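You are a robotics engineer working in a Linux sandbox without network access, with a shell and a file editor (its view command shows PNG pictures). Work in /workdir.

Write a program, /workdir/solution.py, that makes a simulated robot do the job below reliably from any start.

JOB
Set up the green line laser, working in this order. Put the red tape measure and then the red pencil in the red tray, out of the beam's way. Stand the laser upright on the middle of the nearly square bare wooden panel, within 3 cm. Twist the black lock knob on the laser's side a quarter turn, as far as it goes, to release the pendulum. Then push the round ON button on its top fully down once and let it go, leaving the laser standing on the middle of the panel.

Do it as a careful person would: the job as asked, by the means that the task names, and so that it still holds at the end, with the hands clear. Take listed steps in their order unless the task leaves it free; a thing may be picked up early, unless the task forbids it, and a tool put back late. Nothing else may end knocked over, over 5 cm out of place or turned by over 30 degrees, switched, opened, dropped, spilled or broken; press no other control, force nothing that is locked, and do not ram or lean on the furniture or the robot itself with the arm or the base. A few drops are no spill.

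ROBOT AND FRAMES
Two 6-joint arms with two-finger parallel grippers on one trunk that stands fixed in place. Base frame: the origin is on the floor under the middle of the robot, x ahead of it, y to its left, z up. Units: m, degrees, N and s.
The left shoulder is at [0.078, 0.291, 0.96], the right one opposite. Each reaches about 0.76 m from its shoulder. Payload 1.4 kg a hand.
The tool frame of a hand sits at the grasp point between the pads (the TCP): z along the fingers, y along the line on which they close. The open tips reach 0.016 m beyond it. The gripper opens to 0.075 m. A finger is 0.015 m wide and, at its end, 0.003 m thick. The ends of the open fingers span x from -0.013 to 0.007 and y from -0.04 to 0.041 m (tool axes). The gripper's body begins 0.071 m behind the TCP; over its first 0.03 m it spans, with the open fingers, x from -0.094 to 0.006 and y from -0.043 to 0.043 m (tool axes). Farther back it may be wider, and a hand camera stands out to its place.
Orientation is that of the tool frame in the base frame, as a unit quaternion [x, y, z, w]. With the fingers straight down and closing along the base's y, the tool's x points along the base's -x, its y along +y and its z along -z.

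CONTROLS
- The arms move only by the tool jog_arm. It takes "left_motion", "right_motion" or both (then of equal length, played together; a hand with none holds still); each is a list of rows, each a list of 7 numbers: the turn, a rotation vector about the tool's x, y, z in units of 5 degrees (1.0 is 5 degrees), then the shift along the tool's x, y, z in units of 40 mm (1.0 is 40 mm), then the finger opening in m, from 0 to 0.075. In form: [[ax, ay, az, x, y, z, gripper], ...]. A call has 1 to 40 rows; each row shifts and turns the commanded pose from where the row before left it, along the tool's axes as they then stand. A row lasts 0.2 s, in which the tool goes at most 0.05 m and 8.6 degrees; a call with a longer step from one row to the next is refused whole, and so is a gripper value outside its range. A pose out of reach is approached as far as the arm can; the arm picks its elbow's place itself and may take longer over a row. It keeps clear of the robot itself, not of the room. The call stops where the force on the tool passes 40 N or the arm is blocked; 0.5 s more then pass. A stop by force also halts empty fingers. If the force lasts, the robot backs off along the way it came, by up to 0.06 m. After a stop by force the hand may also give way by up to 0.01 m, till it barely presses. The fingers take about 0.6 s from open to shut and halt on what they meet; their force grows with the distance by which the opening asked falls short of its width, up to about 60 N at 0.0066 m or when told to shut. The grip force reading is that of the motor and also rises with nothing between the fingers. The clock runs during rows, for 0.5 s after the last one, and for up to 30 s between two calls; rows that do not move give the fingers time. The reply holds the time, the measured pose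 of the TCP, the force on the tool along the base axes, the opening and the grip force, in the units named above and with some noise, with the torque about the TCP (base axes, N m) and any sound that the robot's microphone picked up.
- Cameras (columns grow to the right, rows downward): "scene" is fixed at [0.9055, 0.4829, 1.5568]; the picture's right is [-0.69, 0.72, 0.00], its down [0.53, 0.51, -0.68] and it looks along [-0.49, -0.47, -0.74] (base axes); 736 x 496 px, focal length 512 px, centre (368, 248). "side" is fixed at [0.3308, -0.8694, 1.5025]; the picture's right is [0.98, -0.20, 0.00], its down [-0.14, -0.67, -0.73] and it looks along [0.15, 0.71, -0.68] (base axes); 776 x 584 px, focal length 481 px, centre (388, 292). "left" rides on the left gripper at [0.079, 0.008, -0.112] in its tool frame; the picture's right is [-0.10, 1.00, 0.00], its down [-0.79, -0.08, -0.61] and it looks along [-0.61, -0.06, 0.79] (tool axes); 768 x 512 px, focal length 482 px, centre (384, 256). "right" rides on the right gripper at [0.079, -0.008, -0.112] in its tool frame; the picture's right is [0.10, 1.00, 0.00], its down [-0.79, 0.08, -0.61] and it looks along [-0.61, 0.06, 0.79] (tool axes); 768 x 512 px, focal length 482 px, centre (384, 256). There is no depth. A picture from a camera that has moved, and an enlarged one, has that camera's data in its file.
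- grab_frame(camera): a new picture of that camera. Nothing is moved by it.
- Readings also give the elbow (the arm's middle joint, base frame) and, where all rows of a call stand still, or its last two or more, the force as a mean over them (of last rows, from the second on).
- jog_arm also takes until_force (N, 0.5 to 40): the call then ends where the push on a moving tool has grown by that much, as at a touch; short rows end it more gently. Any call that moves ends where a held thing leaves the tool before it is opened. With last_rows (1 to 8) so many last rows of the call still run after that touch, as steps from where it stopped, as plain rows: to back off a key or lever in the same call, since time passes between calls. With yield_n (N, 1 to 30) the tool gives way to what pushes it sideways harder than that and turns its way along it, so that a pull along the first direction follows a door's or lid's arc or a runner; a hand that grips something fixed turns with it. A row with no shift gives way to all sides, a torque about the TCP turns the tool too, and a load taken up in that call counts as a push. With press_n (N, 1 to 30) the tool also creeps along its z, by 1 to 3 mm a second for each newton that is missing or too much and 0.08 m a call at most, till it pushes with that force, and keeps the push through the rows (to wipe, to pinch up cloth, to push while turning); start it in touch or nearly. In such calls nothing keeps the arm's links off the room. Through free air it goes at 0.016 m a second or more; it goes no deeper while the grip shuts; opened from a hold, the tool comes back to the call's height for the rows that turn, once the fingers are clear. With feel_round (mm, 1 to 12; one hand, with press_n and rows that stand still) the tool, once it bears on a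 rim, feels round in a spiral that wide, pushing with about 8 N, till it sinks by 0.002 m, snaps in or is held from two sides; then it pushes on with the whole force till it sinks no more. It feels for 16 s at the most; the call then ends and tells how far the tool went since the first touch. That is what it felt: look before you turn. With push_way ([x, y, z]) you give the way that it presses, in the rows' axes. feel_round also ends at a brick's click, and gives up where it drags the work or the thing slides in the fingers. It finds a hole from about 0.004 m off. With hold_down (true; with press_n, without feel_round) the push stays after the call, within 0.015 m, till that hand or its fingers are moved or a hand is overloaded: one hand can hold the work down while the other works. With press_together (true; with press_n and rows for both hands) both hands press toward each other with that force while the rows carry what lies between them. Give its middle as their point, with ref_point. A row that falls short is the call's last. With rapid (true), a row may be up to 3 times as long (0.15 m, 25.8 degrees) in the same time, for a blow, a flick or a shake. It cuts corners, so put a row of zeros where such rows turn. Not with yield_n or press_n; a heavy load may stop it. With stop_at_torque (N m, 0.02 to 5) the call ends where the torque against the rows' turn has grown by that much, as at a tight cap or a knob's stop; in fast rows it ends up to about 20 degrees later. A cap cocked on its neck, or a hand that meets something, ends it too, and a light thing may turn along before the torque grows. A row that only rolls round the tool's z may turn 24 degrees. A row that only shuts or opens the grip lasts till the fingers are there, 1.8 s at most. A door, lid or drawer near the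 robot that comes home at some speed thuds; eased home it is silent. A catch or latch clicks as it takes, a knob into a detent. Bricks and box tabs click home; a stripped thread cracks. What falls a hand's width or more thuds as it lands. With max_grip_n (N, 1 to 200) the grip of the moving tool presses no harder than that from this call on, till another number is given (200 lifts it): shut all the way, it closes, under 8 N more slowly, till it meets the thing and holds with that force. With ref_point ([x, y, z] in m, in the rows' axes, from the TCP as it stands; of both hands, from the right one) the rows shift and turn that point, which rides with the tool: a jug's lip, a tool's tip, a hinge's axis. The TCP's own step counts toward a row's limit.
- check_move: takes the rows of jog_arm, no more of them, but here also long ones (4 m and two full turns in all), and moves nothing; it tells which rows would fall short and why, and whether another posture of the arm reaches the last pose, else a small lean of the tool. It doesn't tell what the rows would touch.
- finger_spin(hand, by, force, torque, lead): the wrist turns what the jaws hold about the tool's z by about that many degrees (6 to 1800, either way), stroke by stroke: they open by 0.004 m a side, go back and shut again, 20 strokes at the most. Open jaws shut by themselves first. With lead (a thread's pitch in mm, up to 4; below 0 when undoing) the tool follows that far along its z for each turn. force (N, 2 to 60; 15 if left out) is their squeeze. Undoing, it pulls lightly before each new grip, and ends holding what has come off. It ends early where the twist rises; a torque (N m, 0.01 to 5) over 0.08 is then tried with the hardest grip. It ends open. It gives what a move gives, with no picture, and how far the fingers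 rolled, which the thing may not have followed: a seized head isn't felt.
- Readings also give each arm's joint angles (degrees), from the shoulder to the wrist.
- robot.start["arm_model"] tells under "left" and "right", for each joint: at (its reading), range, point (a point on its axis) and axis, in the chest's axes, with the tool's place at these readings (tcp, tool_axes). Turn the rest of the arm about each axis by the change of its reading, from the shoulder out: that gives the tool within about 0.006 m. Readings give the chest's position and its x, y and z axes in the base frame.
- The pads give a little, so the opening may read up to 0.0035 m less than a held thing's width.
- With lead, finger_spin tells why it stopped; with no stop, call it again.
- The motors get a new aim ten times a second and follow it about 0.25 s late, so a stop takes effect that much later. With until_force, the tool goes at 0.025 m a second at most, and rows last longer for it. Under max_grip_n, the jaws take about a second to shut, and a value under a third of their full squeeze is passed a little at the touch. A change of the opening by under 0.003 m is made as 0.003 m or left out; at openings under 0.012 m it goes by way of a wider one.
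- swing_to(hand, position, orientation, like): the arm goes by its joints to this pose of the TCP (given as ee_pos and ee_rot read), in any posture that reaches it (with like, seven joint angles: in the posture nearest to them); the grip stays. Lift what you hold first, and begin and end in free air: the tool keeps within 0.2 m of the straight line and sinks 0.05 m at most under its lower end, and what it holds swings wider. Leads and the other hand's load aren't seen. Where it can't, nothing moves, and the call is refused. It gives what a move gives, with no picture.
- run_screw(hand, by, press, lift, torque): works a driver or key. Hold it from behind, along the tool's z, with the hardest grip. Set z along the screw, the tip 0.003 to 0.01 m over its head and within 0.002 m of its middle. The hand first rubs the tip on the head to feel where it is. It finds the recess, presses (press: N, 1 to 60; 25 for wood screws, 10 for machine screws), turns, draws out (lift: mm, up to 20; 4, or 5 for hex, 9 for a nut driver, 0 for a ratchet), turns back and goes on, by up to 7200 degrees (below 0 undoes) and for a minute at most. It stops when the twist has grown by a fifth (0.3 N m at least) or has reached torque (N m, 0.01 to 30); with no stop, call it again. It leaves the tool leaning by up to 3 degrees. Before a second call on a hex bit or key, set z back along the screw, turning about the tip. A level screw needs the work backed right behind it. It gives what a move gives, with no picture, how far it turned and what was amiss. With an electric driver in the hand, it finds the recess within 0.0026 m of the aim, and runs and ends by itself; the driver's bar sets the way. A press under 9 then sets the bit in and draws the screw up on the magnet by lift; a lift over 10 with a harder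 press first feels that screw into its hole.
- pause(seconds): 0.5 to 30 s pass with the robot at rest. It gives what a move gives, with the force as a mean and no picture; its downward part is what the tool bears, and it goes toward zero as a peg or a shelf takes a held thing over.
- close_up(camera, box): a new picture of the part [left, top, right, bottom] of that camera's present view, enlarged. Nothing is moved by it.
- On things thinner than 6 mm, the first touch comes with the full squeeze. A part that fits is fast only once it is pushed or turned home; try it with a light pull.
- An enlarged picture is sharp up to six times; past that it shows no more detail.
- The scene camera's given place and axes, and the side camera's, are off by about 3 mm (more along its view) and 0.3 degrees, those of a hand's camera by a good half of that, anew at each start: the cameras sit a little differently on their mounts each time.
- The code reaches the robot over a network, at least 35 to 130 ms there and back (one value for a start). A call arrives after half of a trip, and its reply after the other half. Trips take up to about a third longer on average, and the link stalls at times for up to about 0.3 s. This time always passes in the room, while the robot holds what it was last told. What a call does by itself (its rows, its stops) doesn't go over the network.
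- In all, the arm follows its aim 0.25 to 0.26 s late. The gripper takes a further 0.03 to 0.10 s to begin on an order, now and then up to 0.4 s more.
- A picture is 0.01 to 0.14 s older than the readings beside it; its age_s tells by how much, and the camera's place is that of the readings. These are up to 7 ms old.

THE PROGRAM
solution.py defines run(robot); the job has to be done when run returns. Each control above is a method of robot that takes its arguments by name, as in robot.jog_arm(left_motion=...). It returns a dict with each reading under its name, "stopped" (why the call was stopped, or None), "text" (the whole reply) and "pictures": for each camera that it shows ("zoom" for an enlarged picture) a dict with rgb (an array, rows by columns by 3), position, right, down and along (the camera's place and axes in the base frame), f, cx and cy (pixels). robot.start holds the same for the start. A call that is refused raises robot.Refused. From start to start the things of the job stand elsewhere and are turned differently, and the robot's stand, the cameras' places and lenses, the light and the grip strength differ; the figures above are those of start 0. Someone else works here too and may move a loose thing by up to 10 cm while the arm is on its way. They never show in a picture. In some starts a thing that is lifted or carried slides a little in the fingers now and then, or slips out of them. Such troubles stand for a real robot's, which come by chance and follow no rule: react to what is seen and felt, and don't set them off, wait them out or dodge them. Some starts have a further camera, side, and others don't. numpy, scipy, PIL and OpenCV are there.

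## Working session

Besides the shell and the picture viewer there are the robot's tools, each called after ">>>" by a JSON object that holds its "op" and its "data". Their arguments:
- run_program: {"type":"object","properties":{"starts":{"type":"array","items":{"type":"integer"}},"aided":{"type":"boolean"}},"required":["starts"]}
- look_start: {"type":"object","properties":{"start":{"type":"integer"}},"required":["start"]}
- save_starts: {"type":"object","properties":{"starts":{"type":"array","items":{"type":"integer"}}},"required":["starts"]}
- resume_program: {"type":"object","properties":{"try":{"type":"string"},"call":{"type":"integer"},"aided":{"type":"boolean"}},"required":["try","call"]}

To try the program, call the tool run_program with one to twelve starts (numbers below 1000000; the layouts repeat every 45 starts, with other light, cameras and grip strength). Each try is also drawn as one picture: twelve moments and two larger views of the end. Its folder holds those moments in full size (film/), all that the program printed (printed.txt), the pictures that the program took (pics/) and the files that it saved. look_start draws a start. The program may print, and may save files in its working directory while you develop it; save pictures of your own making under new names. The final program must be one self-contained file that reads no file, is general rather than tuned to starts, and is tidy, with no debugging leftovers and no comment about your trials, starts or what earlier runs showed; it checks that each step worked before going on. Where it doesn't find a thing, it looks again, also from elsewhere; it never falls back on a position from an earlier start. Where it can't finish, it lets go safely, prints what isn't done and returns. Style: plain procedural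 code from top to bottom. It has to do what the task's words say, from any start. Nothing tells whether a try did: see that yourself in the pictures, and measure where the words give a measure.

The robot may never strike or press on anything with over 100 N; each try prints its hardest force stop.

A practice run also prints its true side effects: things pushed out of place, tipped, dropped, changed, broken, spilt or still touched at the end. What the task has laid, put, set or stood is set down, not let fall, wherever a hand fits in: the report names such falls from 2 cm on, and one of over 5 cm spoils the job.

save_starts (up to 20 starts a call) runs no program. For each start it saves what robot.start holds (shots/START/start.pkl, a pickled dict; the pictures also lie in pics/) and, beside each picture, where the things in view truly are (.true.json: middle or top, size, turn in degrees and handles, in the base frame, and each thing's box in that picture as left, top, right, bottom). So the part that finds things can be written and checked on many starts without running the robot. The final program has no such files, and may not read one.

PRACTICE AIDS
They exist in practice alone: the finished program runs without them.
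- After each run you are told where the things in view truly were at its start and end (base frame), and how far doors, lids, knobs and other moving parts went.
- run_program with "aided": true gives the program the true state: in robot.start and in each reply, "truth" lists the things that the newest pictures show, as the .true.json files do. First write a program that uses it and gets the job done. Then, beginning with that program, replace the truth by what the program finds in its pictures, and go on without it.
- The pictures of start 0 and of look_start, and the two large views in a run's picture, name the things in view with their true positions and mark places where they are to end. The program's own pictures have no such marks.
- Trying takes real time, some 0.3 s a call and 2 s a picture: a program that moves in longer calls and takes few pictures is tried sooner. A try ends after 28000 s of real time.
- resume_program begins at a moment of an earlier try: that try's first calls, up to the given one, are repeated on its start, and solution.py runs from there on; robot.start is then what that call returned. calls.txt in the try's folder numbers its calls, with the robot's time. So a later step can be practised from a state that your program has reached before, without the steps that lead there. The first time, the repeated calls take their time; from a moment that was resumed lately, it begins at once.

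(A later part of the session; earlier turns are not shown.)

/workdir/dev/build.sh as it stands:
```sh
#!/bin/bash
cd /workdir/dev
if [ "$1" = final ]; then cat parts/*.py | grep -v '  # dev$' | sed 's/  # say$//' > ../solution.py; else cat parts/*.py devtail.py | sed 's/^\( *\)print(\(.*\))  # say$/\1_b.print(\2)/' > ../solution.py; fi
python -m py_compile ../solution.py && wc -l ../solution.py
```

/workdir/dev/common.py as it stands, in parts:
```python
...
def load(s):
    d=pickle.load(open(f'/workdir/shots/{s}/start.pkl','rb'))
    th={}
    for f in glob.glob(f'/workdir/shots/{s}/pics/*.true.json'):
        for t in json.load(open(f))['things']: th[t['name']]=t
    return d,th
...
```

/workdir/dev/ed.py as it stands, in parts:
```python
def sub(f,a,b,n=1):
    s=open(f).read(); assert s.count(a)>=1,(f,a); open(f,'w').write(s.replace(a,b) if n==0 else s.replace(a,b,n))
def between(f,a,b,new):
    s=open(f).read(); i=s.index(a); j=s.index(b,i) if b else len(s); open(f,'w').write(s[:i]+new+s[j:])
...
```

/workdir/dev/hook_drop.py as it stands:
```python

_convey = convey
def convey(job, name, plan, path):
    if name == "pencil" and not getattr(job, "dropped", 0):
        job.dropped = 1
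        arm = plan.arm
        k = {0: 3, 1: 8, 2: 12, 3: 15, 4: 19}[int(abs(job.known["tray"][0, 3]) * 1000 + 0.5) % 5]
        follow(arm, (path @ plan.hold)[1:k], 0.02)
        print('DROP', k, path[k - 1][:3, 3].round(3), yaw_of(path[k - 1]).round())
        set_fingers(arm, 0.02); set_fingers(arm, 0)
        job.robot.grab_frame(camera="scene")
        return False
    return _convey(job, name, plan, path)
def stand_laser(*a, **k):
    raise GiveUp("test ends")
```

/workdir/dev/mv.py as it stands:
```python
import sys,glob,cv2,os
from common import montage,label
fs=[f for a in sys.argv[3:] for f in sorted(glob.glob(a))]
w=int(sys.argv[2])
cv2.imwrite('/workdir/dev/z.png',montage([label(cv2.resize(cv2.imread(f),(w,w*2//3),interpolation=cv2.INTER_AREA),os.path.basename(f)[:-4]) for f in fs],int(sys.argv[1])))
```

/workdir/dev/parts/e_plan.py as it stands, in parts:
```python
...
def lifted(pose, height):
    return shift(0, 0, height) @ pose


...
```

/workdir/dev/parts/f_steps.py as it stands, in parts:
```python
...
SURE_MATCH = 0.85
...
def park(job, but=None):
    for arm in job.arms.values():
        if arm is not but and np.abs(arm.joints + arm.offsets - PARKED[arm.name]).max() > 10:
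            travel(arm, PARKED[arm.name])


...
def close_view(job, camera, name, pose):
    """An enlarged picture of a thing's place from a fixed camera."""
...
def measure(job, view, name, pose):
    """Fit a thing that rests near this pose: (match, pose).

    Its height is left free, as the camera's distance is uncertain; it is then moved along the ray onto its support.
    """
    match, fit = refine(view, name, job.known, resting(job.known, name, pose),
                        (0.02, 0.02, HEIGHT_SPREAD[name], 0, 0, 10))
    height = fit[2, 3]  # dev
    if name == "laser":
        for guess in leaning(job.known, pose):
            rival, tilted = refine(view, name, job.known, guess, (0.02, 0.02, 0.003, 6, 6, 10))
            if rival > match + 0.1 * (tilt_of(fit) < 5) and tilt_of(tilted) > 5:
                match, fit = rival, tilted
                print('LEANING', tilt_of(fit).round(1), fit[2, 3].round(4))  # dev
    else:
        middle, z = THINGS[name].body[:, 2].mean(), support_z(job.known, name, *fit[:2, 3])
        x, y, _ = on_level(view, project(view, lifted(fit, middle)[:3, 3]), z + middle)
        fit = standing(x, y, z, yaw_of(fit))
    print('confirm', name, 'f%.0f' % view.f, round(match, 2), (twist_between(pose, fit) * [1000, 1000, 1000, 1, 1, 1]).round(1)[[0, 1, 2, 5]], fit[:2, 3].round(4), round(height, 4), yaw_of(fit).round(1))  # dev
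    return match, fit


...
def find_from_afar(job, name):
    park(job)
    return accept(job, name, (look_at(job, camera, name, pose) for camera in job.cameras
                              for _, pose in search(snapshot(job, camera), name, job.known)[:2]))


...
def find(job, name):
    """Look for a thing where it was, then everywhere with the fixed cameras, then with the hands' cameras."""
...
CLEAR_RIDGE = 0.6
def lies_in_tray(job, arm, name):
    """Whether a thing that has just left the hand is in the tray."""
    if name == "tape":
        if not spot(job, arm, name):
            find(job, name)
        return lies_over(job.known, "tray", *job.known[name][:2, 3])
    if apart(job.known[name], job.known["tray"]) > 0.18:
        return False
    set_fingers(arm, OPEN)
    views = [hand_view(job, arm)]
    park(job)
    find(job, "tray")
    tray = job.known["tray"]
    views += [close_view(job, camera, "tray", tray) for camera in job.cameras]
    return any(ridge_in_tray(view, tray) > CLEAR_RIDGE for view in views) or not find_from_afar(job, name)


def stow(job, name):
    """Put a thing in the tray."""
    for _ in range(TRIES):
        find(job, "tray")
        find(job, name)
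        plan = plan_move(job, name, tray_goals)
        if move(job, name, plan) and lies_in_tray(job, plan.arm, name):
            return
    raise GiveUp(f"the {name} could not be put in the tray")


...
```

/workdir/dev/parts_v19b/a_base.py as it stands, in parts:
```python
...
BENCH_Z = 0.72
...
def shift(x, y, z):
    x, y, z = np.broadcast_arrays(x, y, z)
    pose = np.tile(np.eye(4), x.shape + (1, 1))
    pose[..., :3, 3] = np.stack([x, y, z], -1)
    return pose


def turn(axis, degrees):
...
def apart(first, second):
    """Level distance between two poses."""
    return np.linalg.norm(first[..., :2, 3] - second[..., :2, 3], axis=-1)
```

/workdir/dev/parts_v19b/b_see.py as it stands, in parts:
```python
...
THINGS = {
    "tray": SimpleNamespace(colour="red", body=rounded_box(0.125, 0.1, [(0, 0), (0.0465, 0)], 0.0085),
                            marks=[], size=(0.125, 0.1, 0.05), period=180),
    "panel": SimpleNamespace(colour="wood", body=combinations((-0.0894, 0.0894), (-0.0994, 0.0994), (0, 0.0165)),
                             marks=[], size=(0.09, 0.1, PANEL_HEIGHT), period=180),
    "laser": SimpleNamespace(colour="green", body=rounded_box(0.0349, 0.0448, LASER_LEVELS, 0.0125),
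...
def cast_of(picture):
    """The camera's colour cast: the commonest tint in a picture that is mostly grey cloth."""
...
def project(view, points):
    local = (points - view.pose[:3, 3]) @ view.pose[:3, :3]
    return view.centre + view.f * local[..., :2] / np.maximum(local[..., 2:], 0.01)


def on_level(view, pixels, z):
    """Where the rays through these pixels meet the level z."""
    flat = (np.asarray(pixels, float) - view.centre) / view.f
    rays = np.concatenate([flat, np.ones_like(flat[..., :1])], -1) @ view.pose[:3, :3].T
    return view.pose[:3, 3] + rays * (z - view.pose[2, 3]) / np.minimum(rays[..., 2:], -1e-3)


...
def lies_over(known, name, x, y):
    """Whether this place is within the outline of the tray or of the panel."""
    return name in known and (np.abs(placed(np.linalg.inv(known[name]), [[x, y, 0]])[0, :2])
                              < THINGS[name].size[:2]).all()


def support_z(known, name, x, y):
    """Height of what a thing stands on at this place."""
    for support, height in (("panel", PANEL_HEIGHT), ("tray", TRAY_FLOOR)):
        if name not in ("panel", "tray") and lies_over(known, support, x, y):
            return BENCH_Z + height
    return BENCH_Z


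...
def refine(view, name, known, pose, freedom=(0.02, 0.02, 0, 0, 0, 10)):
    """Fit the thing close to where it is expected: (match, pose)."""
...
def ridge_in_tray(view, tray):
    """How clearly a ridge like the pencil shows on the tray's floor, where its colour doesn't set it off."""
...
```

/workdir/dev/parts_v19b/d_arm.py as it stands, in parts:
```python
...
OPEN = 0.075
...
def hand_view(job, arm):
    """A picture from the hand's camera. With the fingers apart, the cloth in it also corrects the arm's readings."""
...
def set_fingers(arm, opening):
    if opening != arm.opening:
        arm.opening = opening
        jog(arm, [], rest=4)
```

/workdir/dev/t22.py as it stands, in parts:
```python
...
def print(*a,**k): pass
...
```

View /workdir/dev/z.png

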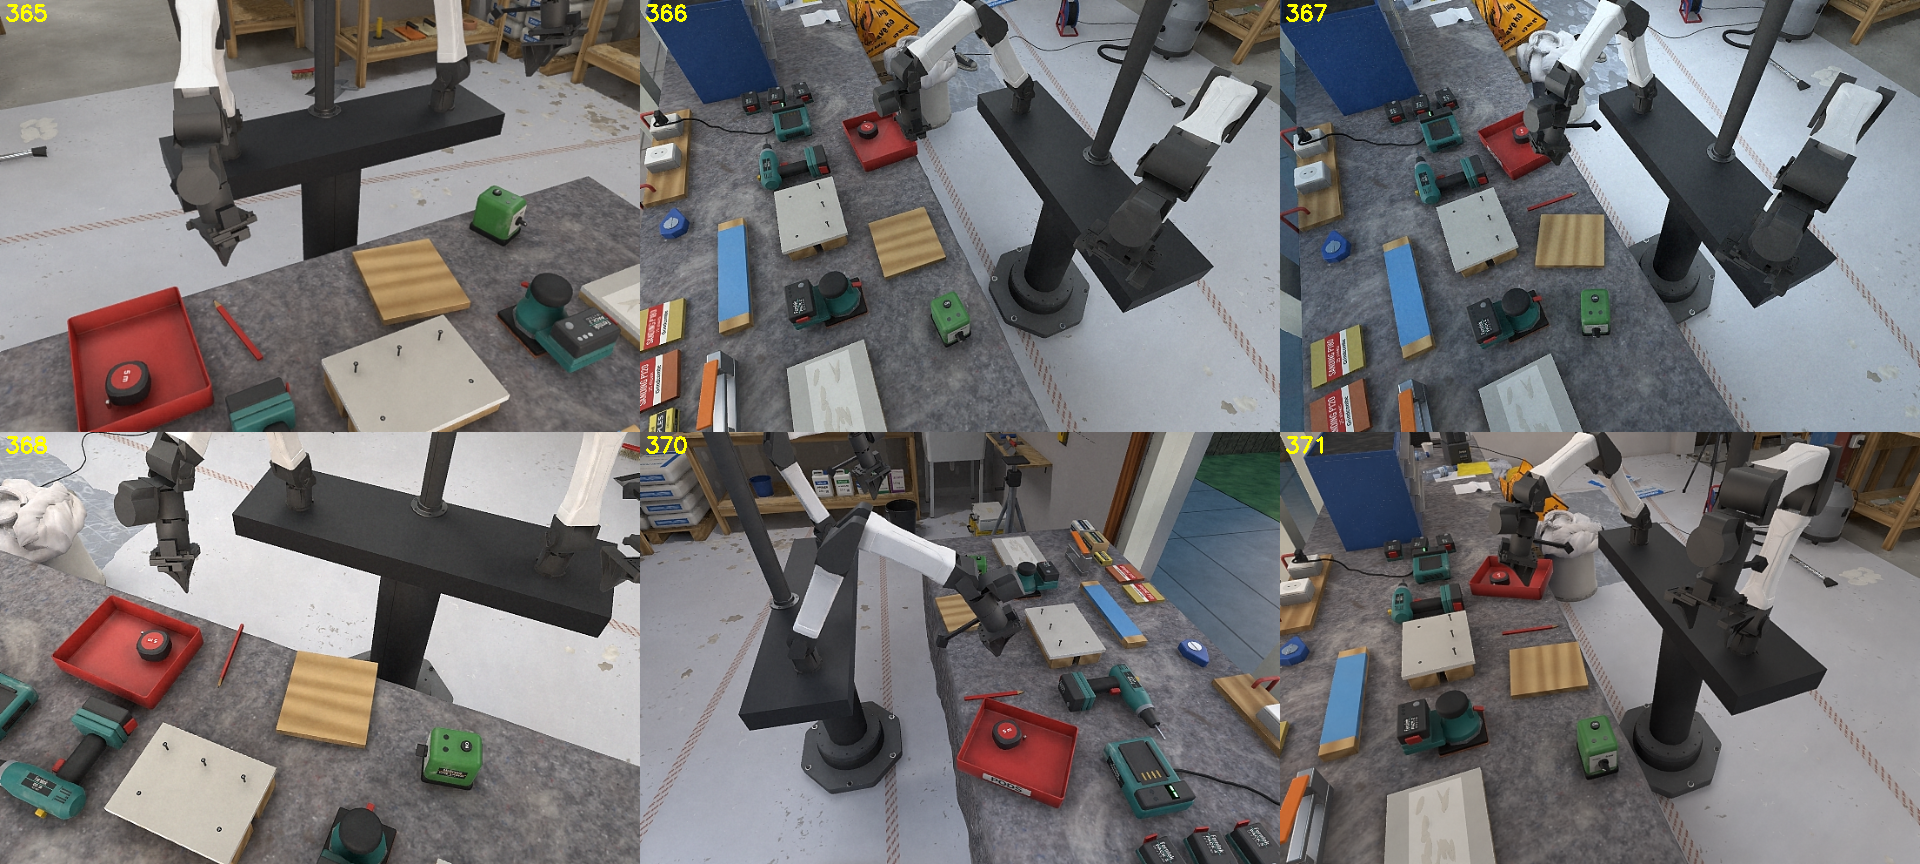

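```bash
cd /workdir/dev; export OMP_NUM_THREADS=1; sed -n 1,304p parts/b_see.py
```

```text
# ---------------------------------------------------------------- the things' shapes

def combinations(*values):
    return np.array(list(product(*values)))


def discs(x, y, zs, radius):
    angles = np.radians(np.arange(0, 360, 15))
    return np.array([[x + radius * np.cos(a), y + radius * np.sin(a), z] for z in zs for a in angles])


def rounded_box(half_x, half_y, levels, radius):
    """levels: (height, inset) pairs."""
    angles = np.radians(np.arange(0, 91, 22.5))
    return np.array([[sx * (half_x - radius + (radius - inset) * np.cos(a)),
                      sy * (half_y - radius + (radius - inset) * np.sin(a)), z]
                     for z, inset in levels for a in angles for sx in (1, -1) for sy in (1, -1)])


LASER_LEVELS = [(0.018, 0.0), (0.0873, 0.0), (0.0921, 0.001), (0.0961, 0.0037), (0.0988, 0.0077), (0.0998, 0.0124)]
LASER_MARKS = [
    (discs(0, 0.015, (0.0998, 0.105), 0.0096), (0, 0, 1)),
    (discs(0.012, -0.02, (0.1003,), 0.005), (0, 0, 1)),
    (discs(-0.012, -0.02, (0.1003,), 0.005), (0, 0, 1)),
    (combinations((-0.0286, 0.0286), (-0.0451,), (0.0293, 0.0866)), (0, -1, 0)),
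    (combinations((-0.0197, 0.0197), (0.045, 0.046), (0.0403, 0.0842)), (0, 1, 0)),
    (combinations((0.035,), (-0.0247, 0.0247), (0.046, 0.0736)), (1, 0, 0)),
]
KNOB = shift(0, -0.058, 0.058)
LOCKED, FREE = -45, 45
BUTTON = shift(0, 0.015, 0.105)
LETTERING_SKEW = -3.5
# For each thing: its colour, the convex part that has this colour, marks of other colours on it
# with the way they face, its half extents and height, and the turn after which it looks the same.
THINGS = {
    "tray": SimpleNamespace(colour="red", body=rounded_box(0.125, 0.1, [(0, 0), (0.0465, 0)], 0.0085),
                            marks=[], size=(0.125, 0.1, 0.05), period=180),
    "panel": SimpleNamespace(colour="wood", body=combinations((-0.0894, 0.0894), (-0.0994, 0.0994), (0, 0.0165)),
                             marks=[], size=(0.09, 0.1, PANEL_HEIGHT), period=180),
    "laser": SimpleNamespace(colour="green", body=rounded_box(0.0349, 0.0448, LASER_LEVELS, 0.0125),
                             marks=LASER_MARKS, size=(0.037, 0.047, 0.106), period=360),
    "tape": SimpleNamespace(colour="red", body=discs(0, 0, (0.035,), 0.0238),
                            marks=[], size=(0.035, 0.035, 0.035), period=20),
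    "pencil": SimpleNamespace(colour="red", body=combinations((-0.0775, 0.0775), (-0.0058, 0.0058), (0.0005, 0.007)),
                              marks=[], size=(0.095, 0.006, 0.008), period=180),
}
# Hue, its spread, least saturation, least value, and the mix of r, g and b that measures the colour.
COLOURS = {"red": (-2, 15, 0.36, 0.14, (1, -0.5, -0.5)), "wood": (36, 13, 0.22, 0.25, (0.7, 0.3, -1)),
           "green": (117, 35, 0.22, 0.08, (-0.6, 1, -0.4))}


# ---------------------------------------------------------------- finding things in pictures

def cast_of(picture):
    """The camera's colour cast: the commonest tint in a picture that is mostly grey cloth."""
    colours = cv2.blur(np.asarray(picture["rgb"], np.float32) / 255, (5, 5))[::4, ::4].reshape(-1, 3)
    colours = colours[(colours.max(1) > 0.12) & (colours.max(1) < 0.95)]
    tints = colours / colours.mean(1, keepdims=True)
    cast = np.median(tints, 0)
    for share in (0.7, 0.5, 0.3, 0.2):
        gaps = np.linalg.norm(tints - cast, axis=1)
        cast = tints[gaps <= np.quantile(gaps, share)].mean(0)
    return cast


def view_of(picture, cast=1):
    pose = shift(*picture["position"])
    axes = np.array([picture["right"], picture["down"], picture["along"]]).T
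    pose[:3, :3] = Rotation.from_matrix(axes).as_matrix()
    rgb = cv2.GaussianBlur(np.asarray(picture["rgb"], np.float32) / 255 / cast, (0, 0), 0.7)
    view = SimpleNamespace(rgb=rgb, hsv=cv2.cvtColor(rgb, cv2.COLOR_RGB2HSV), pose=pose, f=picture["f"],
                           centre=np.array([picture["cx"], picture["cy"]]) - 0.5, clear=np.ones(rgb.shape[:2], bool))
    view.raw = np.asarray(picture["rgb"], np.float32) / 255  # dev
    return view


def project(view, points):
    local = (points - view.pose[:3, 3]) @ view.pose[:3, :3]
    return view.centre + view.f * local[..., :2] / np.maximum(local[..., 2:], 0.01)


def on_level(view, pixels, z):
    """Where the rays through these pixels meet the level z."""
    flat = (np.asarray(pixels, float) - view.centre) / view.f
    rays = np.concatenate([flat, np.ones_like(flat[..., :1])], -1) @ view.pose[:3, :3].T
    return view.pose[:3, 3] + rays * (z - view.pose[2, 3]) / np.minimum(rays[..., 2:], -1e-3)


def pixel_size(view, pose):
    return np.linalg.norm(pose[:3, 3] - view.pose[:3, 3]) / view.f


def colour_mask(view, colour, around=None, area=0):
    """Pixels of this colour, cut where it has faded to half, whether into dark or into light.

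    Where an area of it is expected in the mask around, it may be as pale as glare has made it there.
    """
    hue, saturation, value = np.moveaxis(view.hsv, -1, 0)
    middle, spread, least_saturation, least_value, mix = COLOURS[colour]
    tinted = (np.abs(wrapped(hue - middle)) < spread) & (value > least_value)
    if area:
        typical = np.sort((saturation * tinted)[around])[-int(0.6 * area) - 1]
        least_saturation = np.where(around, np.clip(0.6 * typical, 0.12, least_saturation), least_saturation)
    strength = view.rgb @ np.float32(mix)
    nearby = cv2.dilate(strength * (tinted & (saturation > least_saturation)), np.ones((5, 5)))
    return (nearby > 0) & (strength > nearby / 2)


def hull_of(view, pose, points):
    return cv2.convexHull(project(view, placed(pose, points)).astype(np.float32))[:, 0]


def filled(view, pose, points, margin=0):
    """Mask of the pixels that a convex shape covers."""
    mask = np.zeros(view.rgb.shape[:2], np.uint8)
    outline = np.round(np.clip(hull_of(view, pose, points), -1e4, 1e4)).astype(np.int32)
    cv2.fillConvexPoly(mask, outline, 1)
    if margin:
        cv2.polylines(mask, [outline], True, 1, 2 * int(margin) + 1)
    return mask > 0


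def in_sight(view, pixels):
    """Which of these pixels lie in the picture and aren't hidden by the hand."""
    return ndimage.map_coordinates(view.clear, pixels.T[::-1], order=0)


def outline_points(view, mask, pose):
    """Points on the mask's outline, where it runs smoothly, each with its outward normal."""
    rows, columns = np.nonzero(mask[:, 1:] != mask[:, :-1])
    across = np.c_[columns + 0.5, rows]
    rows, columns = np.nonzero(mask[1:] != mask[:-1])
    points = np.r_[across, np.c_[columns, rows + 0.5]]
    down, right = np.gradient(cv2.GaussianBlur(np.float32(~mask), (0, 0), 0.7))
    blur = max(0.0012 / pixel_size(view, pose), 0.7)
    right, down, size = (ndimage.map_coordinates(cv2.GaussianBlur(layer, (0, 0), blur), points.T[::-1], order=1)
                         for layer in (right, down, np.hypot(right, down)))
    length = np.hypot(right, down) + 1e-9
    return np.c_[points, right / length, down / length][in_sight(view, points) & (length > 0.85 * size)]


def along(corner_points, spacing):
    """Evenly spaced points on the line through these corners."""
    lengths = np.r_[0, np.cumsum(np.linalg.norm(np.diff(corner_points, axis=0), axis=1))]
    marks = np.arange(0, lengths[-1] + 1e-9, spacing)
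    return np.array([np.interp(marks, lengths, column) for column in np.transpose(corner_points)]).T


def visible_parts(view, name, pose):
    eye = placed(np.linalg.inv(pose), [view.pose[:3, 3]])[0]
    facing = [points for points, normal in THINGS[name].marks
              if (eye - points[0]) @ normal > 0.15 * np.linalg.norm(eye)]
    return [THINGS[name].body] + facing


def outline_gaps(view, parts, pose, points):
    """Signed distance in pixels from each point to the nearest outline that faces its way."""
    gaps = []
    for part in parts:
        hull = hull_of(view, pose, part).astype(float)
        sides = np.roll(hull, -1, 0) - hull
        normals = sides[:, ::-1] * (1, -1) / (np.linalg.norm(sides, axis=1, keepdims=True) + 1e-9)
        beyond = points[:, :2] @ normals.T - (hull * normals).sum(1)
        facing = points[:, 2:] @ normals.T * (1 if part is parts[0] else -1) > 0.5
        gap = np.where(facing, beyond, -1000).max(1)
        gaps.append(np.where(beyond.max(1) > np.maximum(gap, 0), 1000, gap))
    gaps = np.array(gaps)
    return gaps[np.abs(gaps).argmin(0), np.arange(len(points))]


def fit_outline(view, name, pose, points, freedom, widths=(0.006, 0.002, 0.0006)):
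    """Move the pose till the thing's outlines lie on the points; freedom is its spread on its own six axes."""
    points = points[::len(points) // 350 + 1]
    parts = visible_parts(view, name, pose)
    freedom = np.asarray(freedom, float)
    spread = (np.diag(freedom) @ np.kron(np.eye(2), pose[:3, :3].T))[freedom > 0]

    def residuals(steps, width):
        gaps = outline_gaps(view, parts, nudged(pose, (steps - 1) @ spread), points) / width
        return np.r_[gaps / np.sqrt(1 + gaps ** 2), steps - 1]

    steps = np.ones(len(spread))
    for width in widths:
        pixels = max(width / pixel_size(view, pose), 1.0)
        steps = least_squares(residuals, steps, args=(pixels,), diff_step=1e-3, max_nfev=15, xtol=1e-3).x
    return nudged(pose, (steps - 1) @ spread)


def match_of(view, name, pose, mask, points):
    """0 to 1: how much of the thing's outline is seen, less any colour that spills over it."""
    parts = visible_parts(view, name, pose)
    slack = max(max(0.0012, 0.018 * THINGS[name].size[1]) / pixel_size(view, pose), 1.3)
    hulls = [np.clip(hull_of(view, pose, part), -2000, 3000) for part in parts]
    expected = np.concatenate([along(np.r_[hull, hull[:1]], 2) for hull in hulls])
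    shown = expected[in_sight(view, expected)]
    seen = (cKDTree(points[:, :2]).query(shown)[0] < slack).sum() / max(len(shown), min(len(expected) / 2, 120))
    covered = filled(view, pose, parts[0], slack) & mask
    labels = cv2.connectedComponents(mask.astype(np.uint8))[1]
    touched = np.isin(labels, np.unique(labels[covered]))
    return seen if THINGS[name].marks else seen * (covered.sum() / max(touched.sum(), 1)) ** 2


def outside_tray(view, name, known):
    """Where a thing can be told by its colour, which the tray may share."""
    if name == "pencil" and "tray" in known:
        return ~filled(view, known["tray"], THINGS["tray"].body, 1 + 0.003 / pixel_size(view, known["tray"]))
    return np.ones_like(view.clear)


def lies_over(known, name, x, y):
    """Whether this place is within the outline of the tray or of the panel."""
    return name in known and (np.abs(placed(np.linalg.inv(known[name]), [[x, y, 0]])[0, :2])
                              < THINGS[name].size[:2]).all()


def support_z(known, name, x, y):
    """Height of what a thing stands on at this place."""
    for support, height in (("panel", PANEL_HEIGHT), ("tray", TRAY_FLOOR)):
        if name not in ("panel", "tray") and lies_over(known, support, x, y):
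            return BENCH_Z + height
    return BENCH_Z


def resting(known, name, pose):
    return standing(*pose[:2, 3], support_z(known, name, *pose[:2, 3]), yaw_of(pose))


def leaning(known, pose):
    """Poses in which the laser would lean on the panel's edge near this pose."""
    place = placed(np.linalg.inv(known["panel"]), [pose[:3, 3]])[0, :2]
    beyond = np.abs(place) - THINGS["panel"].size[:2]
    if not -0.025 < beyond.max() < 0.07:
        return []
    if tilt_of(pose) > 5:
        return [pose]
    outward = known["panel"][:3, beyond.argmax()] * np.sign(place[beyond.argmax()])
    return [nudged(upright, np.r_[0, 0, 0, 15 * np.cross((0, 0, 1), outward)])
            for upright in standing(*pose[:2, 3], BENCH_Z + PANEL_HEIGHT / 2, yaw_of(pose) + np.array([0, 180]))]


def brightness_at(view, points):
    return ndimage.map_coordinates(view.rgb.mean(2), project(view, points).T[::-1], order=1)


def lettering_yaw(view, pose):
    """The tape measure's turn, from the way that the lettering runs on its red disc."""
    steps = np.arange(-0.019, 0.0191, 0.0005)
    points = combinations(steps, steps, (0.035,))
    patch = cv2.GaussianBlur(brightness_at(view, placed(pose, points)).reshape(len(steps), -1), (0, 0), 1)
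    edges = np.hypot(*np.gradient(patch)).ravel() * (np.hypot(*points.T[:2]) < 0.018)
    spots = points[edges >= 0.4 * edges.max(), :2]
    spots -= spots.mean(0)
    x, y = np.linalg.eigh(spots.T @ spots)[1][:, 1]
    return yaw_of(pose) + wrapped(2 * (np.degrees(np.arctan2(y, x)) - LETTERING_SKEW)) / 2


def refine(view, name, known, pose, freedom=(0.02, 0.02, 0, 0, 0, 10)):
    """Fit the thing close to where it is expected: (match, pose)."""
    allowed = outside_tray(view, name, known)
    around = filled(view, pose, THINGS[name].body, 0.012 / pixel_size(view, pose)) & allowed
    area = (filled(view, pose, THINGS[name].body) & allowed & view.clear).sum()
    mask = colour_mask(view, THINGS[name].colour, around, area) & allowed
    count, labels = cv2.connectedComponents(mask.astype(np.uint8))
    near = np.bincount(labels[mask & around], minlength=count)
    likely = near > 0.03 * area
    if name == "tape":
        likely &= np.bincount(labels.ravel()) < 2 * area
    mask = likely[labels]
    points = outline_points(view, mask if THINGS[name].marks else ndimage.binary_fill_holes(mask), pose)
    if len(points) < 20:
        return 0.0, pose
    fits = [fit_outline(view, name, pose, points, freedom, widths + (0.002, 0.0006)) for widths in ((), (0.015, 0.005))]
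    match, pose = max(((match_of(view, name, fit, mask, points), fit) for fit in fits), key=first_of)
    return match, standing(*pose[:3, 3], lettering_yaw(view, pose)) if name == "tape" else pose


def search(view, name, known):
    """Fit the thing to each likely patch of its colour: a list of (match, pose), best first."""
    thing = THINGS[name]
    middle_z = (thing.body[:, 2].min() + thing.body[:, 2].max()) / 2
    mask = colour_mask(view, thing.colour) & outside_tray(view, name, known)
    _, labels, stats, middles = cv2.connectedComponentsWithStats(mask.astype(np.uint8))
    found = []
    for label in np.argsort(-stats[1:, cv2.CC_STAT_AREA])[:25] + 1:
        x, y, _ = on_level(view, middles[label], BENCH_Z + middle_z)
        z = support_z(known, name, x, y)
        x, y, _ = on_level(view, middles[label], z + middle_z)
        if x < -0.15 or np.hypot(x, y) > 0.98:
            continue
        guesses = standing(x, y, z, np.arange(0, thing.period, 20))
        areas = [cv2.contourArea(hull_of(view, guess, thing.body)) for guess in guesses]
        if not 0.25 * min(areas) < stats[label, cv2.CC_STAT_AREA] < 1.6 * max(areas):
            continue
        blob = labels == label
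        points = outline_points(view, blob if thing.marks else ndimage.binary_fill_holes(blob), guesses[0])
        if len(points) < 20:
            continue
        rough = [fit_outline(view, name, guess, points[::len(points) // 120 + 1], (0.05, 0.05, 0, 0, 0, 30),
                             (0.015, 0.004)) for guess in guesses]
        rough.sort(key=lambda pose: -match_of(view, name, pose, blob, points))
        fine = [fit_outline(view, name, pose, points, (0.02, 0.02, 0.002, 0, 0, 10)) for pose in rough[:3]]
        found.append(max(((match_of(view, name, pose, blob, points), pose) for pose in fine), key=first_of))
    return sorted(found, key=first_of, reverse=True)
```

```bash
cd /workdir/dev; export OMP_NUM_THREADS=1; grep -A40 "DROP" ../runs/039_start366/dev.txt | grep -E "confirm|plan|ridge|shove" | cut -c1-130; echo; grep -A40 "DROP" ../runs/039_start368/dev.txt | grep -E "confirm|plan|ridge|shove" | cut -c1-130; ls ../runs/039_start368/v09*pencil* ../runs/039_start366/v1*pencil*; echo; grep -h ridge ../runs/03[0-9]_start*/dev.txt | awk '{k=$1; if (k==p) {if ($3>m) m=$3} else {if (p!="") printf "%.2f ", m; m=$3; p=k}} END {print m}' | tr ' ' '\n' | sort -n | head -12 | tr '\n' ' '
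```

```text
[95] confirm tray f2030 0.89 [-0.5 -0.9  0.  -0. ] [ 0.5311 -0.4842] 0.728 95.4
[96] confirm pencil f2142 0.0 [   0.     0.  -160.8   -0. ] [ 0.4647 -0.3036] 0.72 92.5
[99] confirm pencil f2142 0.03 [-2.5  3.8 -0.   2.7] [ 0.7458 -0.4029] 0.72 120.1
[101] confirm pencil f4039 0.06 [  1.3 -12.4  -0.1 -11.1] [ 0.7975 -0.3922] 0.72 7.8
[110] confirm pencil f482 0.62 [ 2.1 -1.2 -1.1 -0.1] [0.9202 0.0278] 0.72 -13.1
[110] plan pencil right 57.8 34.3 [78.5   0.    0.16] [ 0.529 -0.464  0.724]
[110] shove pencil 46.0 0 25

[93] confirm tray f1554 1.0 [-0. -0.  0. -0.] [ 0.5411 -0.4958] 0.7183 88.1
[94] ridge 0.07829173
[94] ridge 0.3474565
[96] confirm pencil f2876 0.49 [-2.   4.6  0.2 -0.2] [ 0.4455 -0.2943] 0.72 11.3
[97] confirm pencil f2456 0.06 [-0.2  4.1 -0.2  3.1] [ 0.7569 -0.3869] 0.72 5.3
../runs/039_start366/v101_32_pencil.jpg
../runs/039_start366/v110_33_pencil.jpg
../runs/039_start368/v096_19_pencil.jpg
../runs/039_start368/v097_20_pencil.jpg

0.35 0.60 0.60 0.61 0.64 0.75 0.78 0.79 0.81 0.81 0.84 0.84 
```

```bash
cd /workdir/dev; export OMP_NUM_THREADS=1; python mv.py 2 700 ../runs/039_start368/v096_19_pencil.jpg ../runs/039_start366/v110_33_pencil.jpg; python - <<'E'
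import glob,re
# ridge scores per check in dev runs with true put-downs
out=[]
for d in sorted(glob.glob('../runs/03[0-9]_start*')):
    try: t=open(d+'/dev.txt').read()
    except: continue
    r=[float(x) for x in re.findall(r'ridge ([\d.]+)',t)]
    if r and r[0]<0.6: out.append((d[8:],[round(x,2) for x in r]))
print(out)
print(sum('ridge' in open(f).read() for f in glob.glob('../runs/03[0-9]_start*/dev.txt')))
E
```

```text
[('032_start297', [0.6, 0.61]), ('039_start368', [0.08, 0.35])]
56
```

View /workdir/dev/z.png

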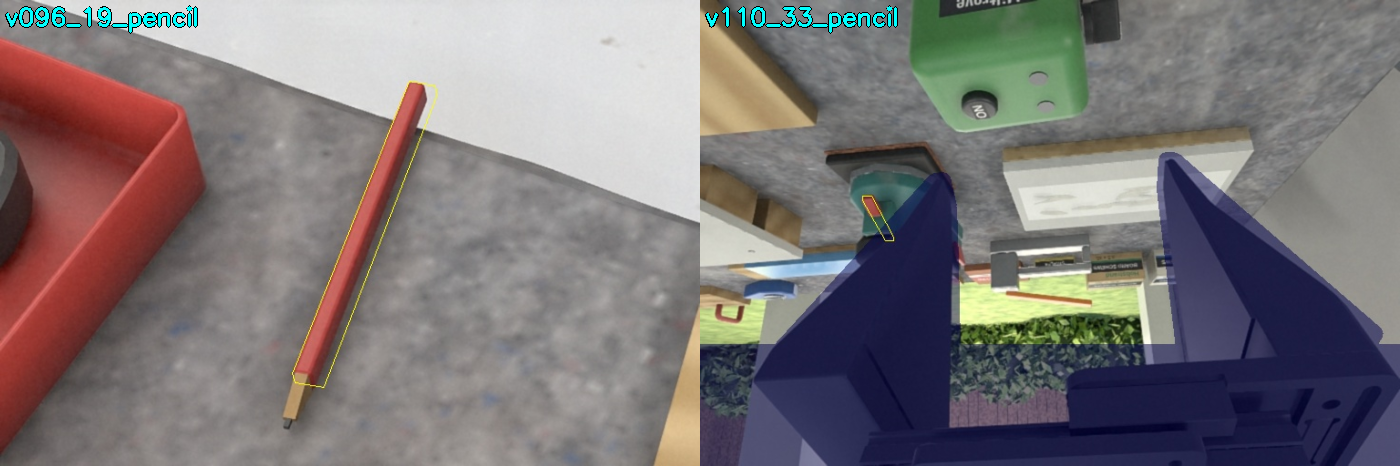

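```bash
cd /workdir/dev; export OMP_NUM_THREADS=1; grep -n "def yaw_of" -A3 parts/a_base.py; PYTHONPATH=. python - <<'E'
from ed import *
sub(B,'''LETTERING_SKEW = -3.5
''','''LETTERING_SKEW = -3.5
PENCIL_ON_EDGE = shift(0, 0.0038, 0.0063) @ turn("x", 90)
''')
sub(F,'''    else:
        middle, z = THINGS[name].body[:, 2].mean(), support_z(job.known, name, *fit[:2, 3])
        x, y, _ = on_level(view, project(view, lifted(fit, middle)[:3, 3]), z + middle)
''','''    else:
        if name == "pencil" and 0 < match < SURE_MATCH:
            rival, on_edge = refine(view, name, job.known, fit @ PENCIL_ON_EDGE, (0.02, 0, 0.02, 0, 10, 0))
            if rival > match + 0.2:
                print('ON EDGE', round(match, 2), round(rival, 2))  # dev
                match, fit = rival, on_edge
        middle, z = THINGS[name].body[:, 2].mean(), support_z(job.known, name, *fit[:2, 3])
        x, y, _ = on_level(view, project(view, (fit @ shift(0, 0, middle))[:3, 3]), z + middle)
''')
between(F,'''    if apart(job.known[name], job.known["tray"]) > 0.18:''','def stow(','''    if apart(job.known[name], job.known["tray"]) > 0.18:
        return False
    x, y, z = job.known[name][:3, 3]
    set_down = z < BENCH_Z + 0.025 and lies_over(job.known, "tray", x, y)
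    set_fingers(arm, OPEN)
    views = [hand_view(job, arm)]
    park(job)
    find(job, "tray")
    tray = job.known["tray"]
    views += [close_view(job, camera, "tray", tray) for camera in job.cameras]
    if any(ridge_in_tray(view, tray) > CLEAR_RIDGE for view in views):
        return True
    return set_down and not find_from_afar(job, name)


''')
E
./build.sh; cat lib.py | head -40; cat > t43.py <<'E'
from lib import *
import glob,pickle,sys
def mkview(r):
    raw=cv2.imdecode(r['png'],1).astype(np.float32)/255
    cast=cast_of({'rgb':raw*255}) if r['f']<700 else 1
    rgb=cv2.GaussianBlur((raw/cast).astype(np.float32),(0,0),0.7)
    return SimpleNamespace(rgb=rgb,raw=raw,hsv=cv2.cvtColor(rgb,cv2.COLOR_RGB2HSV),pose=r['pose'],f=r['f'],centre=r['centre'],clear=np.unpackbits(r['clear'])[:raw.shape[0]*raw.shape[1]].reshape(raw.shape[:2])>0)
n=0
for f in sorted(glob.glob('../runs/03[0-9]_start*/r*.pkl')):
    r=pickle.load(open(f,'rb'))
    if r['name']!='pencil' or not 0<r['out'][0]<0.85: continue
    v=mkview(r); m,fit=refine(v,'pencil',r['known'],r['prior'],*r['args']); n+=1
    m2,f2=refine(v,'pencil',r['known'],fit@PENCIL_ON_EDGE,(0.02,0,0.02,0,10,0))
    if m2>m+0.1: print(f[8:],round(r['f']),round(r['out'][0],2),round(m,2),round(m2,2),fit[:2,3].round(4),(f2@shift(0,0,.00375))[:3,3].round(4))
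print(n)
E
python t43.py 2>&1 | tail -30
```

```text
69:def yaw_of(pose):
70-    return np.degrees(np.arctan2(pose[..., 1, 0], pose[..., 0, 0]))
71-
72-
1617 ../solution.py
import glob,sys,time
from common import load,save,montage,label,np,runlog,runpics,rgb,rundir,pickle
for _f in sorted(glob.glob('/workdir/dev/parts/*.py')): exec(compile(open(_f).read(),_f,'exec'))
N={'tray':'coffee pod tray','panel':'bare wood panel','laser':'line laser','tape':'tape measure','pencil':"carpenter's pencil"}
def true_known(th): return {n:standing(*th[N[n]]['centre'][:2],0.72,th[N[n]]['yaw']) for n in N}
import functools,os
@functools.lru_cache(None)
def runinfo(dr):
    L=pickle.load(open(dr+'/log.pkl','rb'))
    return L,{c:cast_of(dict(rgb=cv2.imread(dr+'/pics/000_%s.png'%c)[...,::-1])) for c in L[0][2]['pictures']}
def cast_for(f,d):
    L,casts=runinfo(os.path.dirname(f))
    for c in ('scene','side'):
        if c in casts and np.linalg.norm(d['pose'][:3,3]-L[0][2]['pictures'][c]['position'])<0.04: return casts[c]
    i=int(os.path.basename(f)[1:4])
    while L[i][0]!='grab_frame' or L[i][1]['camera'] not in HANDS: i-=1
    return casts[L[i][1]['camera']]
def replay(f):
    d=pickle.load(open(f,'rb')); im=cv2.imdecode(d['png'],1)
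    v=view_of(dict(rgb=im,position=d['pose'][:3,3],right=d['pose'][:3,0],down=d['pose'][:3,1],along=d['pose'][:3,2],f=d['f'],cx=d['centre'][0]+.5,cy=d['centre'][1]+.5),cast_for(f,d))
    v.clear=np.unpackbits(d['clear'])[:im.shape[0]*im.shape[1]].reshape(im.shape[:2])>0
    return v,d
def crop(v,pt,r,n=400,draw=()):
    c=project(v,np.asarray(pt)); r=r*v.f/np.linalg.norm(pt-v.pose[:3,3]); k=2*r/n
    im=cv2.warpAffine((v.rgb**0.6*255).astype(np.uint8),np.array([[k,0,c[0]-r],[0,k,c[1]-r]]),(n,n),flags=cv2.INTER_CUBIC|cv2.WARP_INVERSE_MAP)
    for P,pts,col in draw: cv2.polylines(im,[((hull_of(v,P,pts)-(c-r))/k).round().astype(np.int32)],True,col,1)
    return im
037_start393/r016_15.pkl 564 0.84 0.84 1.0 [ 0.5448 -0.1234] [ 0.5461 -0.1221  0.7263]
039_start368/r096_19.pkl 2876 0.49 0.49 0.94 [ 0.4462 -0.2974] [ 0.4495 -0.2941  0.7263]
19
```

```bash
cd /workdir/dev; ./build.sh; cat hook_drop.py >> ../solution.py
```

```text
1617 ../solution.py
```

>>> {"op": "run_program", "data": {"starts": [368,372,373,375]}}

```text
start 368: the program ran to its end; ended at 158 s after 126 calls; force stops 0; side effects: none; picture: runs/040_start368/film.png
truly, at the start (base frame, m): tape measure middle [0.593, -0.262, 0.737], turned -44.0 degrees; coffee pod tray middle [0.542, -0.496, 0.745], turned -92.0 degrees; carpenter's pencil middle [0.441, -0.306, 0.724], turned 20.0 degrees; line laser middle [0.536, 0.216, 0.77], turned 12.0 degrees; bare wood panel middle [0.477, -0.049, 0.729], turned -78.0 degrees; laser pendulum lock middle [0.547, 0.163, 0.778], turned to 0.0 degrees (shut 0.0, open 90.0); line laser power button middle [0.533, 0.23, 0.822], slid to -0.0 (shut 0.0, open 0.004)
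truly, at the end (base frame, m): tape measure middle [0.513, -0.458, 0.741], turned -77.0 degrees; coffee pod tray middle [0.542, -0.496, 0.745], turned -92.0 degrees; carpenter's pencil middle [0.548, -0.56, 0.728], turned -32.0 degrees; line laser middle [0.536, 0.216, 0.77], turned 12.0 degrees; bare wood panel middle [0.477, -0.049, 0.729], turned -78.0 degrees; laser pendulum lock middle [0.547, 0.163, 0.778], turned to 0.0 degrees (shut 0.0, open 90.0); line laser power button middle [0.533, 0.23, 0.822], slid to -0.0 (shut 0.0, open 0.004)
truly, parts that move: laser pendulum lock turns from 0 (shut) to 90 (open) degrees: 0 at the start, 0 to 0 on the way, 0 at the end; line laser power button slides from 0 (shut) to 4 (open) mm: -0 at the start, -0 to -0 on the way, -0 at the end; cordless orbital sander switch turns from 0 (shut) to 50 (open) degrees: -0 at the start, -0 to -0 on the way, -0 at the end; cordless orbital sander dust fan turns from 0 (shut) to 360 (open) degrees: 0 at the start, 0 to 0 on the way, 0 at the end; drywall screw slides from 0 (shut) to 21 (open) mm: 0 at the start, 0 to 21 on the way, 0 at the end; battery pack test button slides from 0 (shut) to 4 (open) mm: -0 at the start, -0 to -0 on the way, -0 at the end; battery pack release latch turns from 0 (shut) to 14 (open) degrees: -0 at the start, -0 to -0 on the way, -0 at the end; cordless drill driver trigger slides from 0 (shut) to 8 (open) mm: -0 at the start, -0 to -0 on the way, -0 at the end
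Stopped, as test ends. Not done: laser on the panel, knob twisted, button pushed, laser left on the middle of the panel.

start 372: the program ran to its end; ended at 170 s after 129 calls; force stops 0; side effects: none; picture: runs/040_start372/film.png
truly, at the start (base frame, m): tape measure middle [0.438, -0.213, 0.737], turned 97.0 degrees; coffee pod tray middle [0.438, -0.451, 0.745], turned 67.0 degrees; carpenter's pencil middle [0.416, -0.147, 0.724], turned 178.0 degrees; line laser middle [0.473, 0.167, 0.77], turned 99.0 degrees; bare wood panel middle [0.48, -0.006, 0.729], turned 79.0 degrees; laser pendulum lock middle [0.527, 0.176, 0.778], turned to 0.0 degrees (shut 0.0, open 90.0); line laser power button middle [0.458, 0.164, 0.822], slid to -0.0 (shut 0.0, open 0.004); cordless orbital sander switch middle [0.64, 0.16, 0.786], turned to -0.0 degrees (shut 0.0, open 50.0); drywall screw middle [0.675, -0.14, 0.78], slid to 0.0 (shut 0.0, open 0.021); drywall screw middle [0.675, -0.06, 0.78], slid to 0.0 (shut 0.0, open 0.021); drywall screw middle [0.675, -0.22, 0.78], slid to 0.0 (shut 0.0, open 0.021)
truly, at the end (base frame, m): tape measure middle [0.444, -0.407, 0.741], turned 83.0 degrees; coffee pod tray middle [0.435, -0.453, 0.745], turned 67.0 degrees; carpenter's pencil middle [0.397, -0.452, 0.728], turned 97.0 degrees; line laser middle [0.473, 0.167, 0.77], turned 99.0 degrees; bare wood panel middle [0.48, -0.006, 0.729], turned 79.0 degrees; laser pendulum lock middle [0.527, 0.176, 0.778], turned to 0.0 degrees (shut 0.0, open 90.0); line laser power button middle [0.458, 0.164, 0.822], slid to -0.0 (shut 0.0, open 0.004)
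truly, parts that move: laser pendulum lock turns from 0 (shut) to 90 (open) degrees: 0 at the start, 0 to 0 on the way, 0 at the end; line laser power button slides from 0 (shut) to 4 (open) mm: -0 at the start, -0 to -0 on the way, -0 at the end; cordless orbital sander switch turns from 0 (shut) to 50 (open) degrees: -0 at the start, -0 to -0 on the way, -0 at the end; drywall screw slides from 0 (shut) to 21 (open) mm: 0 at the start, 0 to 21 on the way, 0 at the end; cordless orbital sander dust fan turns from 0 (shut) to 360 (open) degrees: 0 at the start, 0 to 0 on the way, 0 at the end; battery pack test button slides from 0 (shut) to 4 (open) mm: -0 at the start, -0 to -0 on the way, -0 at the end; battery pack release latch turns from 0 (shut) to 14 (open) degrees: -0 at the start, -0 to -0 on the way, -0 at the end; cordless drill driver trigger slides from 0 (shut) to 8 (open) mm: -0 at the start, -0 to -0 on the way, -0 at the end
Stopped, as test ends. Not done: laser on the panel, knob twisted, button pushed, laser left on the middle of the panel.

start 373: the program ran to its end; ended at 146 s after 117 calls; force stops 0; side effects: pencil was dropped, not set down; carpenter's pencil was let fall 12 cm into its place; picture: runs/040_start373/film.png
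truly, at the start (base frame, m): tape measure middle [0.437, -0.231, 0.737], turned -60.0 degrees; coffee pod tray middle [0.458, -0.43, 0.745], turned -86.0 degrees; carpenter's pencil middle [0.55, -0.15, 0.724], turned -7.0 degrees; line laser middle [0.532, 0.212, 0.77], turned -138.0 degrees; bare wood panel middle [0.486, -0.009, 0.729], turned -6.0 degrees; laser pendulum lock middle [0.496, 0.252, 0.778], turned to 0.0 degrees (shut 0.0, open 90.0); line laser power button middle [0.542, 0.201, 0.822], slid to -0.0 (shut 0.0, open 0.004)
truly, at the end (base frame, m): tape measure middle [0.494, -0.472, 0.741], turned -85.0 degrees; coffee pod tray middle [0.458, -0.43, 0.745], turned -86.0 degrees; carpenter's pencil middle [0.447, -0.369, 0.768], turned -62.0 degrees; line laser middle [0.532, 0.212, 0.77], turned -138.0 degrees; bare wood panel middle [0.486, -0.009, 0.729], turned -6.0 degrees; laser pendulum lock middle [0.496, 0.252, 0.778], turned to 0.0 degrees (shut 0.0, open 90.0); line laser power button middle [0.542, 0.201, 0.822], slid to -0.0 (shut 0.0, open 0.004)
truly, parts that move: laser pendulum lock turns from 0 (shut) to 90 (open) degrees: 0 at the start, 0 to 0 on the way, 0 at the end; line laser power button slides from 0 (shut) to 4 (open) mm: -0 at the start, -0 to -0 on the way, -0 at the end; cordless orbital sander switch turns from 0 (shut) to 50 (open) degrees: -0 at the start, -0 to -0 on the way, -0 at the end; drywall screw slides from 0 (shut) to 21 (open) mm: 0 at the start, 0 to 21 on the way, 0 at the end; cordless orbital sander dust fan turns from 0 (shut) to 360 (open) degrees: 0 at the start, 0 to 0 on the way, 0 at the end; battery pack test button slides from 0 (shut) to 4 (open) mm: -0 at the start, -0 to -0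 on the way, -0 at the end; battery pack release latch turns from 0 (shut) to 14 (open) degrees: -0 at the start, -0 to -0 on the way, -0 at the end; cordless drill driver trigger slides from 0 (shut) to 8 (open) mm: -0 at the start, -0 to -0 on the way, -0 at the end
Stopped, as test ends. Not done: laser on the panel, knob twisted, button pushed, laser left on the middle of the panel.

start 375: the program ran to its end; ended at 154 s after 120 calls; force stops 0; side effects: none; picture: runs/040_start375/film.png
truly, at the start (base frame, m): tape measure middle [0.475, -0.231, 0.737], turned 81.0 degrees; coffee pod tray middle [0.457, -0.42, 0.745], turned 15.0 degrees; carpenter's pencil middle [0.475, -0.167, 0.724], turned 180.0 degrees; line laser middle [0.41, 0.227, 0.77], turned -111.0 degrees; bare wood panel middle [0.472, 0.012, 0.729], turned 66.0 degrees; laser pendulum lock middle [0.359, 0.246, 0.778], turned to 0.0 degrees (shut 0.0, open 90.0); line laser power button middle [0.424, 0.222, 0.822], slid to -0.0 (shut 0.0, open 0.004); cordless orbital sander switch middle [0.64, 0.16, 0.786], turned to -0.0 degrees (shut 0.0, open 50.0); battery pack test button middle [0.634, -0.41, 0.738], slid to -0.0 (shut 0.0, open 0.004)
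truly, at the end (base frame, m): tape measure middle [0.52, -0.427, 0.741], turned 88.0 degrees; coffee pod tray middle [0.457, -0.42, 0.745], turned 15.0 degrees; carpenter's pencil middle [0.437, -0.397, 0.728], turned -150.0 degrees; line laser middle [0.41, 0.227, 0.77], turned -111.0 degrees; bare wood panel middle [0.472, 0.012, 0.729], turned 66.0 degrees; laser pendulum lock middle [0.359, 0.246, 0.778], turned to 0.0 degrees (shut 0.0, open 90.0); line laser power button middle [0.424, 0.222, 0.822], slid to -0.0 (shut 0.0, open 0.004)
truly, parts that move: laser pendulum lock turns from 0 (shut) to 90 (open) degrees: 0 at the start, 0 to 0 on the way, 0 at the end; line laser power button slides from 0 (shut) to 4 (open) mm: -0 at the start, -0 to -0 on the way, -0 at the end; cordless orbital sander switch turns from 0 (shut) to 50 (open) degrees: -0 at the start, -0 to -0 on the way, -0 at the end; battery pack test button slides from 0 (shut) to 4 (open) mm: -0 at the start, -0 to -0 on the way, -0 at the end; cordless orbital sander dust fan turns from 0 (shut) to 360 (open) degrees: 0 at the start, 0 to 0 on the way, 0 at the end; drywall screw slides from 0 (shut) to 21 (open) mm: 0 at the start, 0 to 21 on the way, 0 at the end; battery pack release latch turns from 0 (shut) to 14 (open) degrees: -0 at the start, -0 to -0 on the way, -0 at the end; cordless drill driver trigger slides from 0 (shut) to 8 (open) mm: -0 at the start, -0 to -0 on the way, -0 at the end
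Stopped, as test ends. Not done: laser on the panel, knob twisted, button pushed, laser left on the middle of the panel.
```

```bash
cd /workdir/dev; export OMP_NUM_THREADS=1; for s in 368 372 373 375; do echo == $s; grep -A70 -E "DROP" ../runs/040_start$s/dev.txt | grep -E "DROP|EDGE|ridge|plan|width pen" | cut -c1-110 | head -9; done; d=../runs/040_start373/pics; python mv.py 3 600 $(ls $d/*_right.png | tail -1) $(ls $d/*_zoom.png | tail -2)
```

```text
== 368
[85] DROP 8 [ 0.465 -0.368  0.88 ] 25.0
[96] ridge 0.05718248
[96] ridge 0.3593291
[100] plan pencil right 2.1 0.4 [-28.26   0.     0.16] [ 0.539 -0.556  0.724]
[112] width pencil 0.0107 [-0.2 -0.9 -0.9]
[126] ridge 1.0
== 372
[86] DROP 12 [ 0.439 -0.299  0.88 ] 12.0
[98] ridge 0.125
[98] ridge 0.29141504
[98] ridge 0.15659432
[102] plan pencil right 1.6 0.5 [-84.2    0.     0.16] [ 0.394 -0.455  0.724]
[114] width pencil 0.0107 [ 0.5 -0.5 -0.8]
[129] ridge 1.0
== 373
[105] DROP 19 [ 0.448 -0.366  0.88 ] -62.0
[117] ridge 0.46829602
[117] ridge 0.9931408
== 375
[86] DROP 8 [ 0.469 -0.231  0.88 ] 6.0
[93] plan pencil right 0.7 0.4 [22.53  0.    0.16] [ 0.442 -0.39   0.724]
[105] width pencil 0.0109 [-0.9  1.7 -0.2]
[120] ridge 1.0
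```

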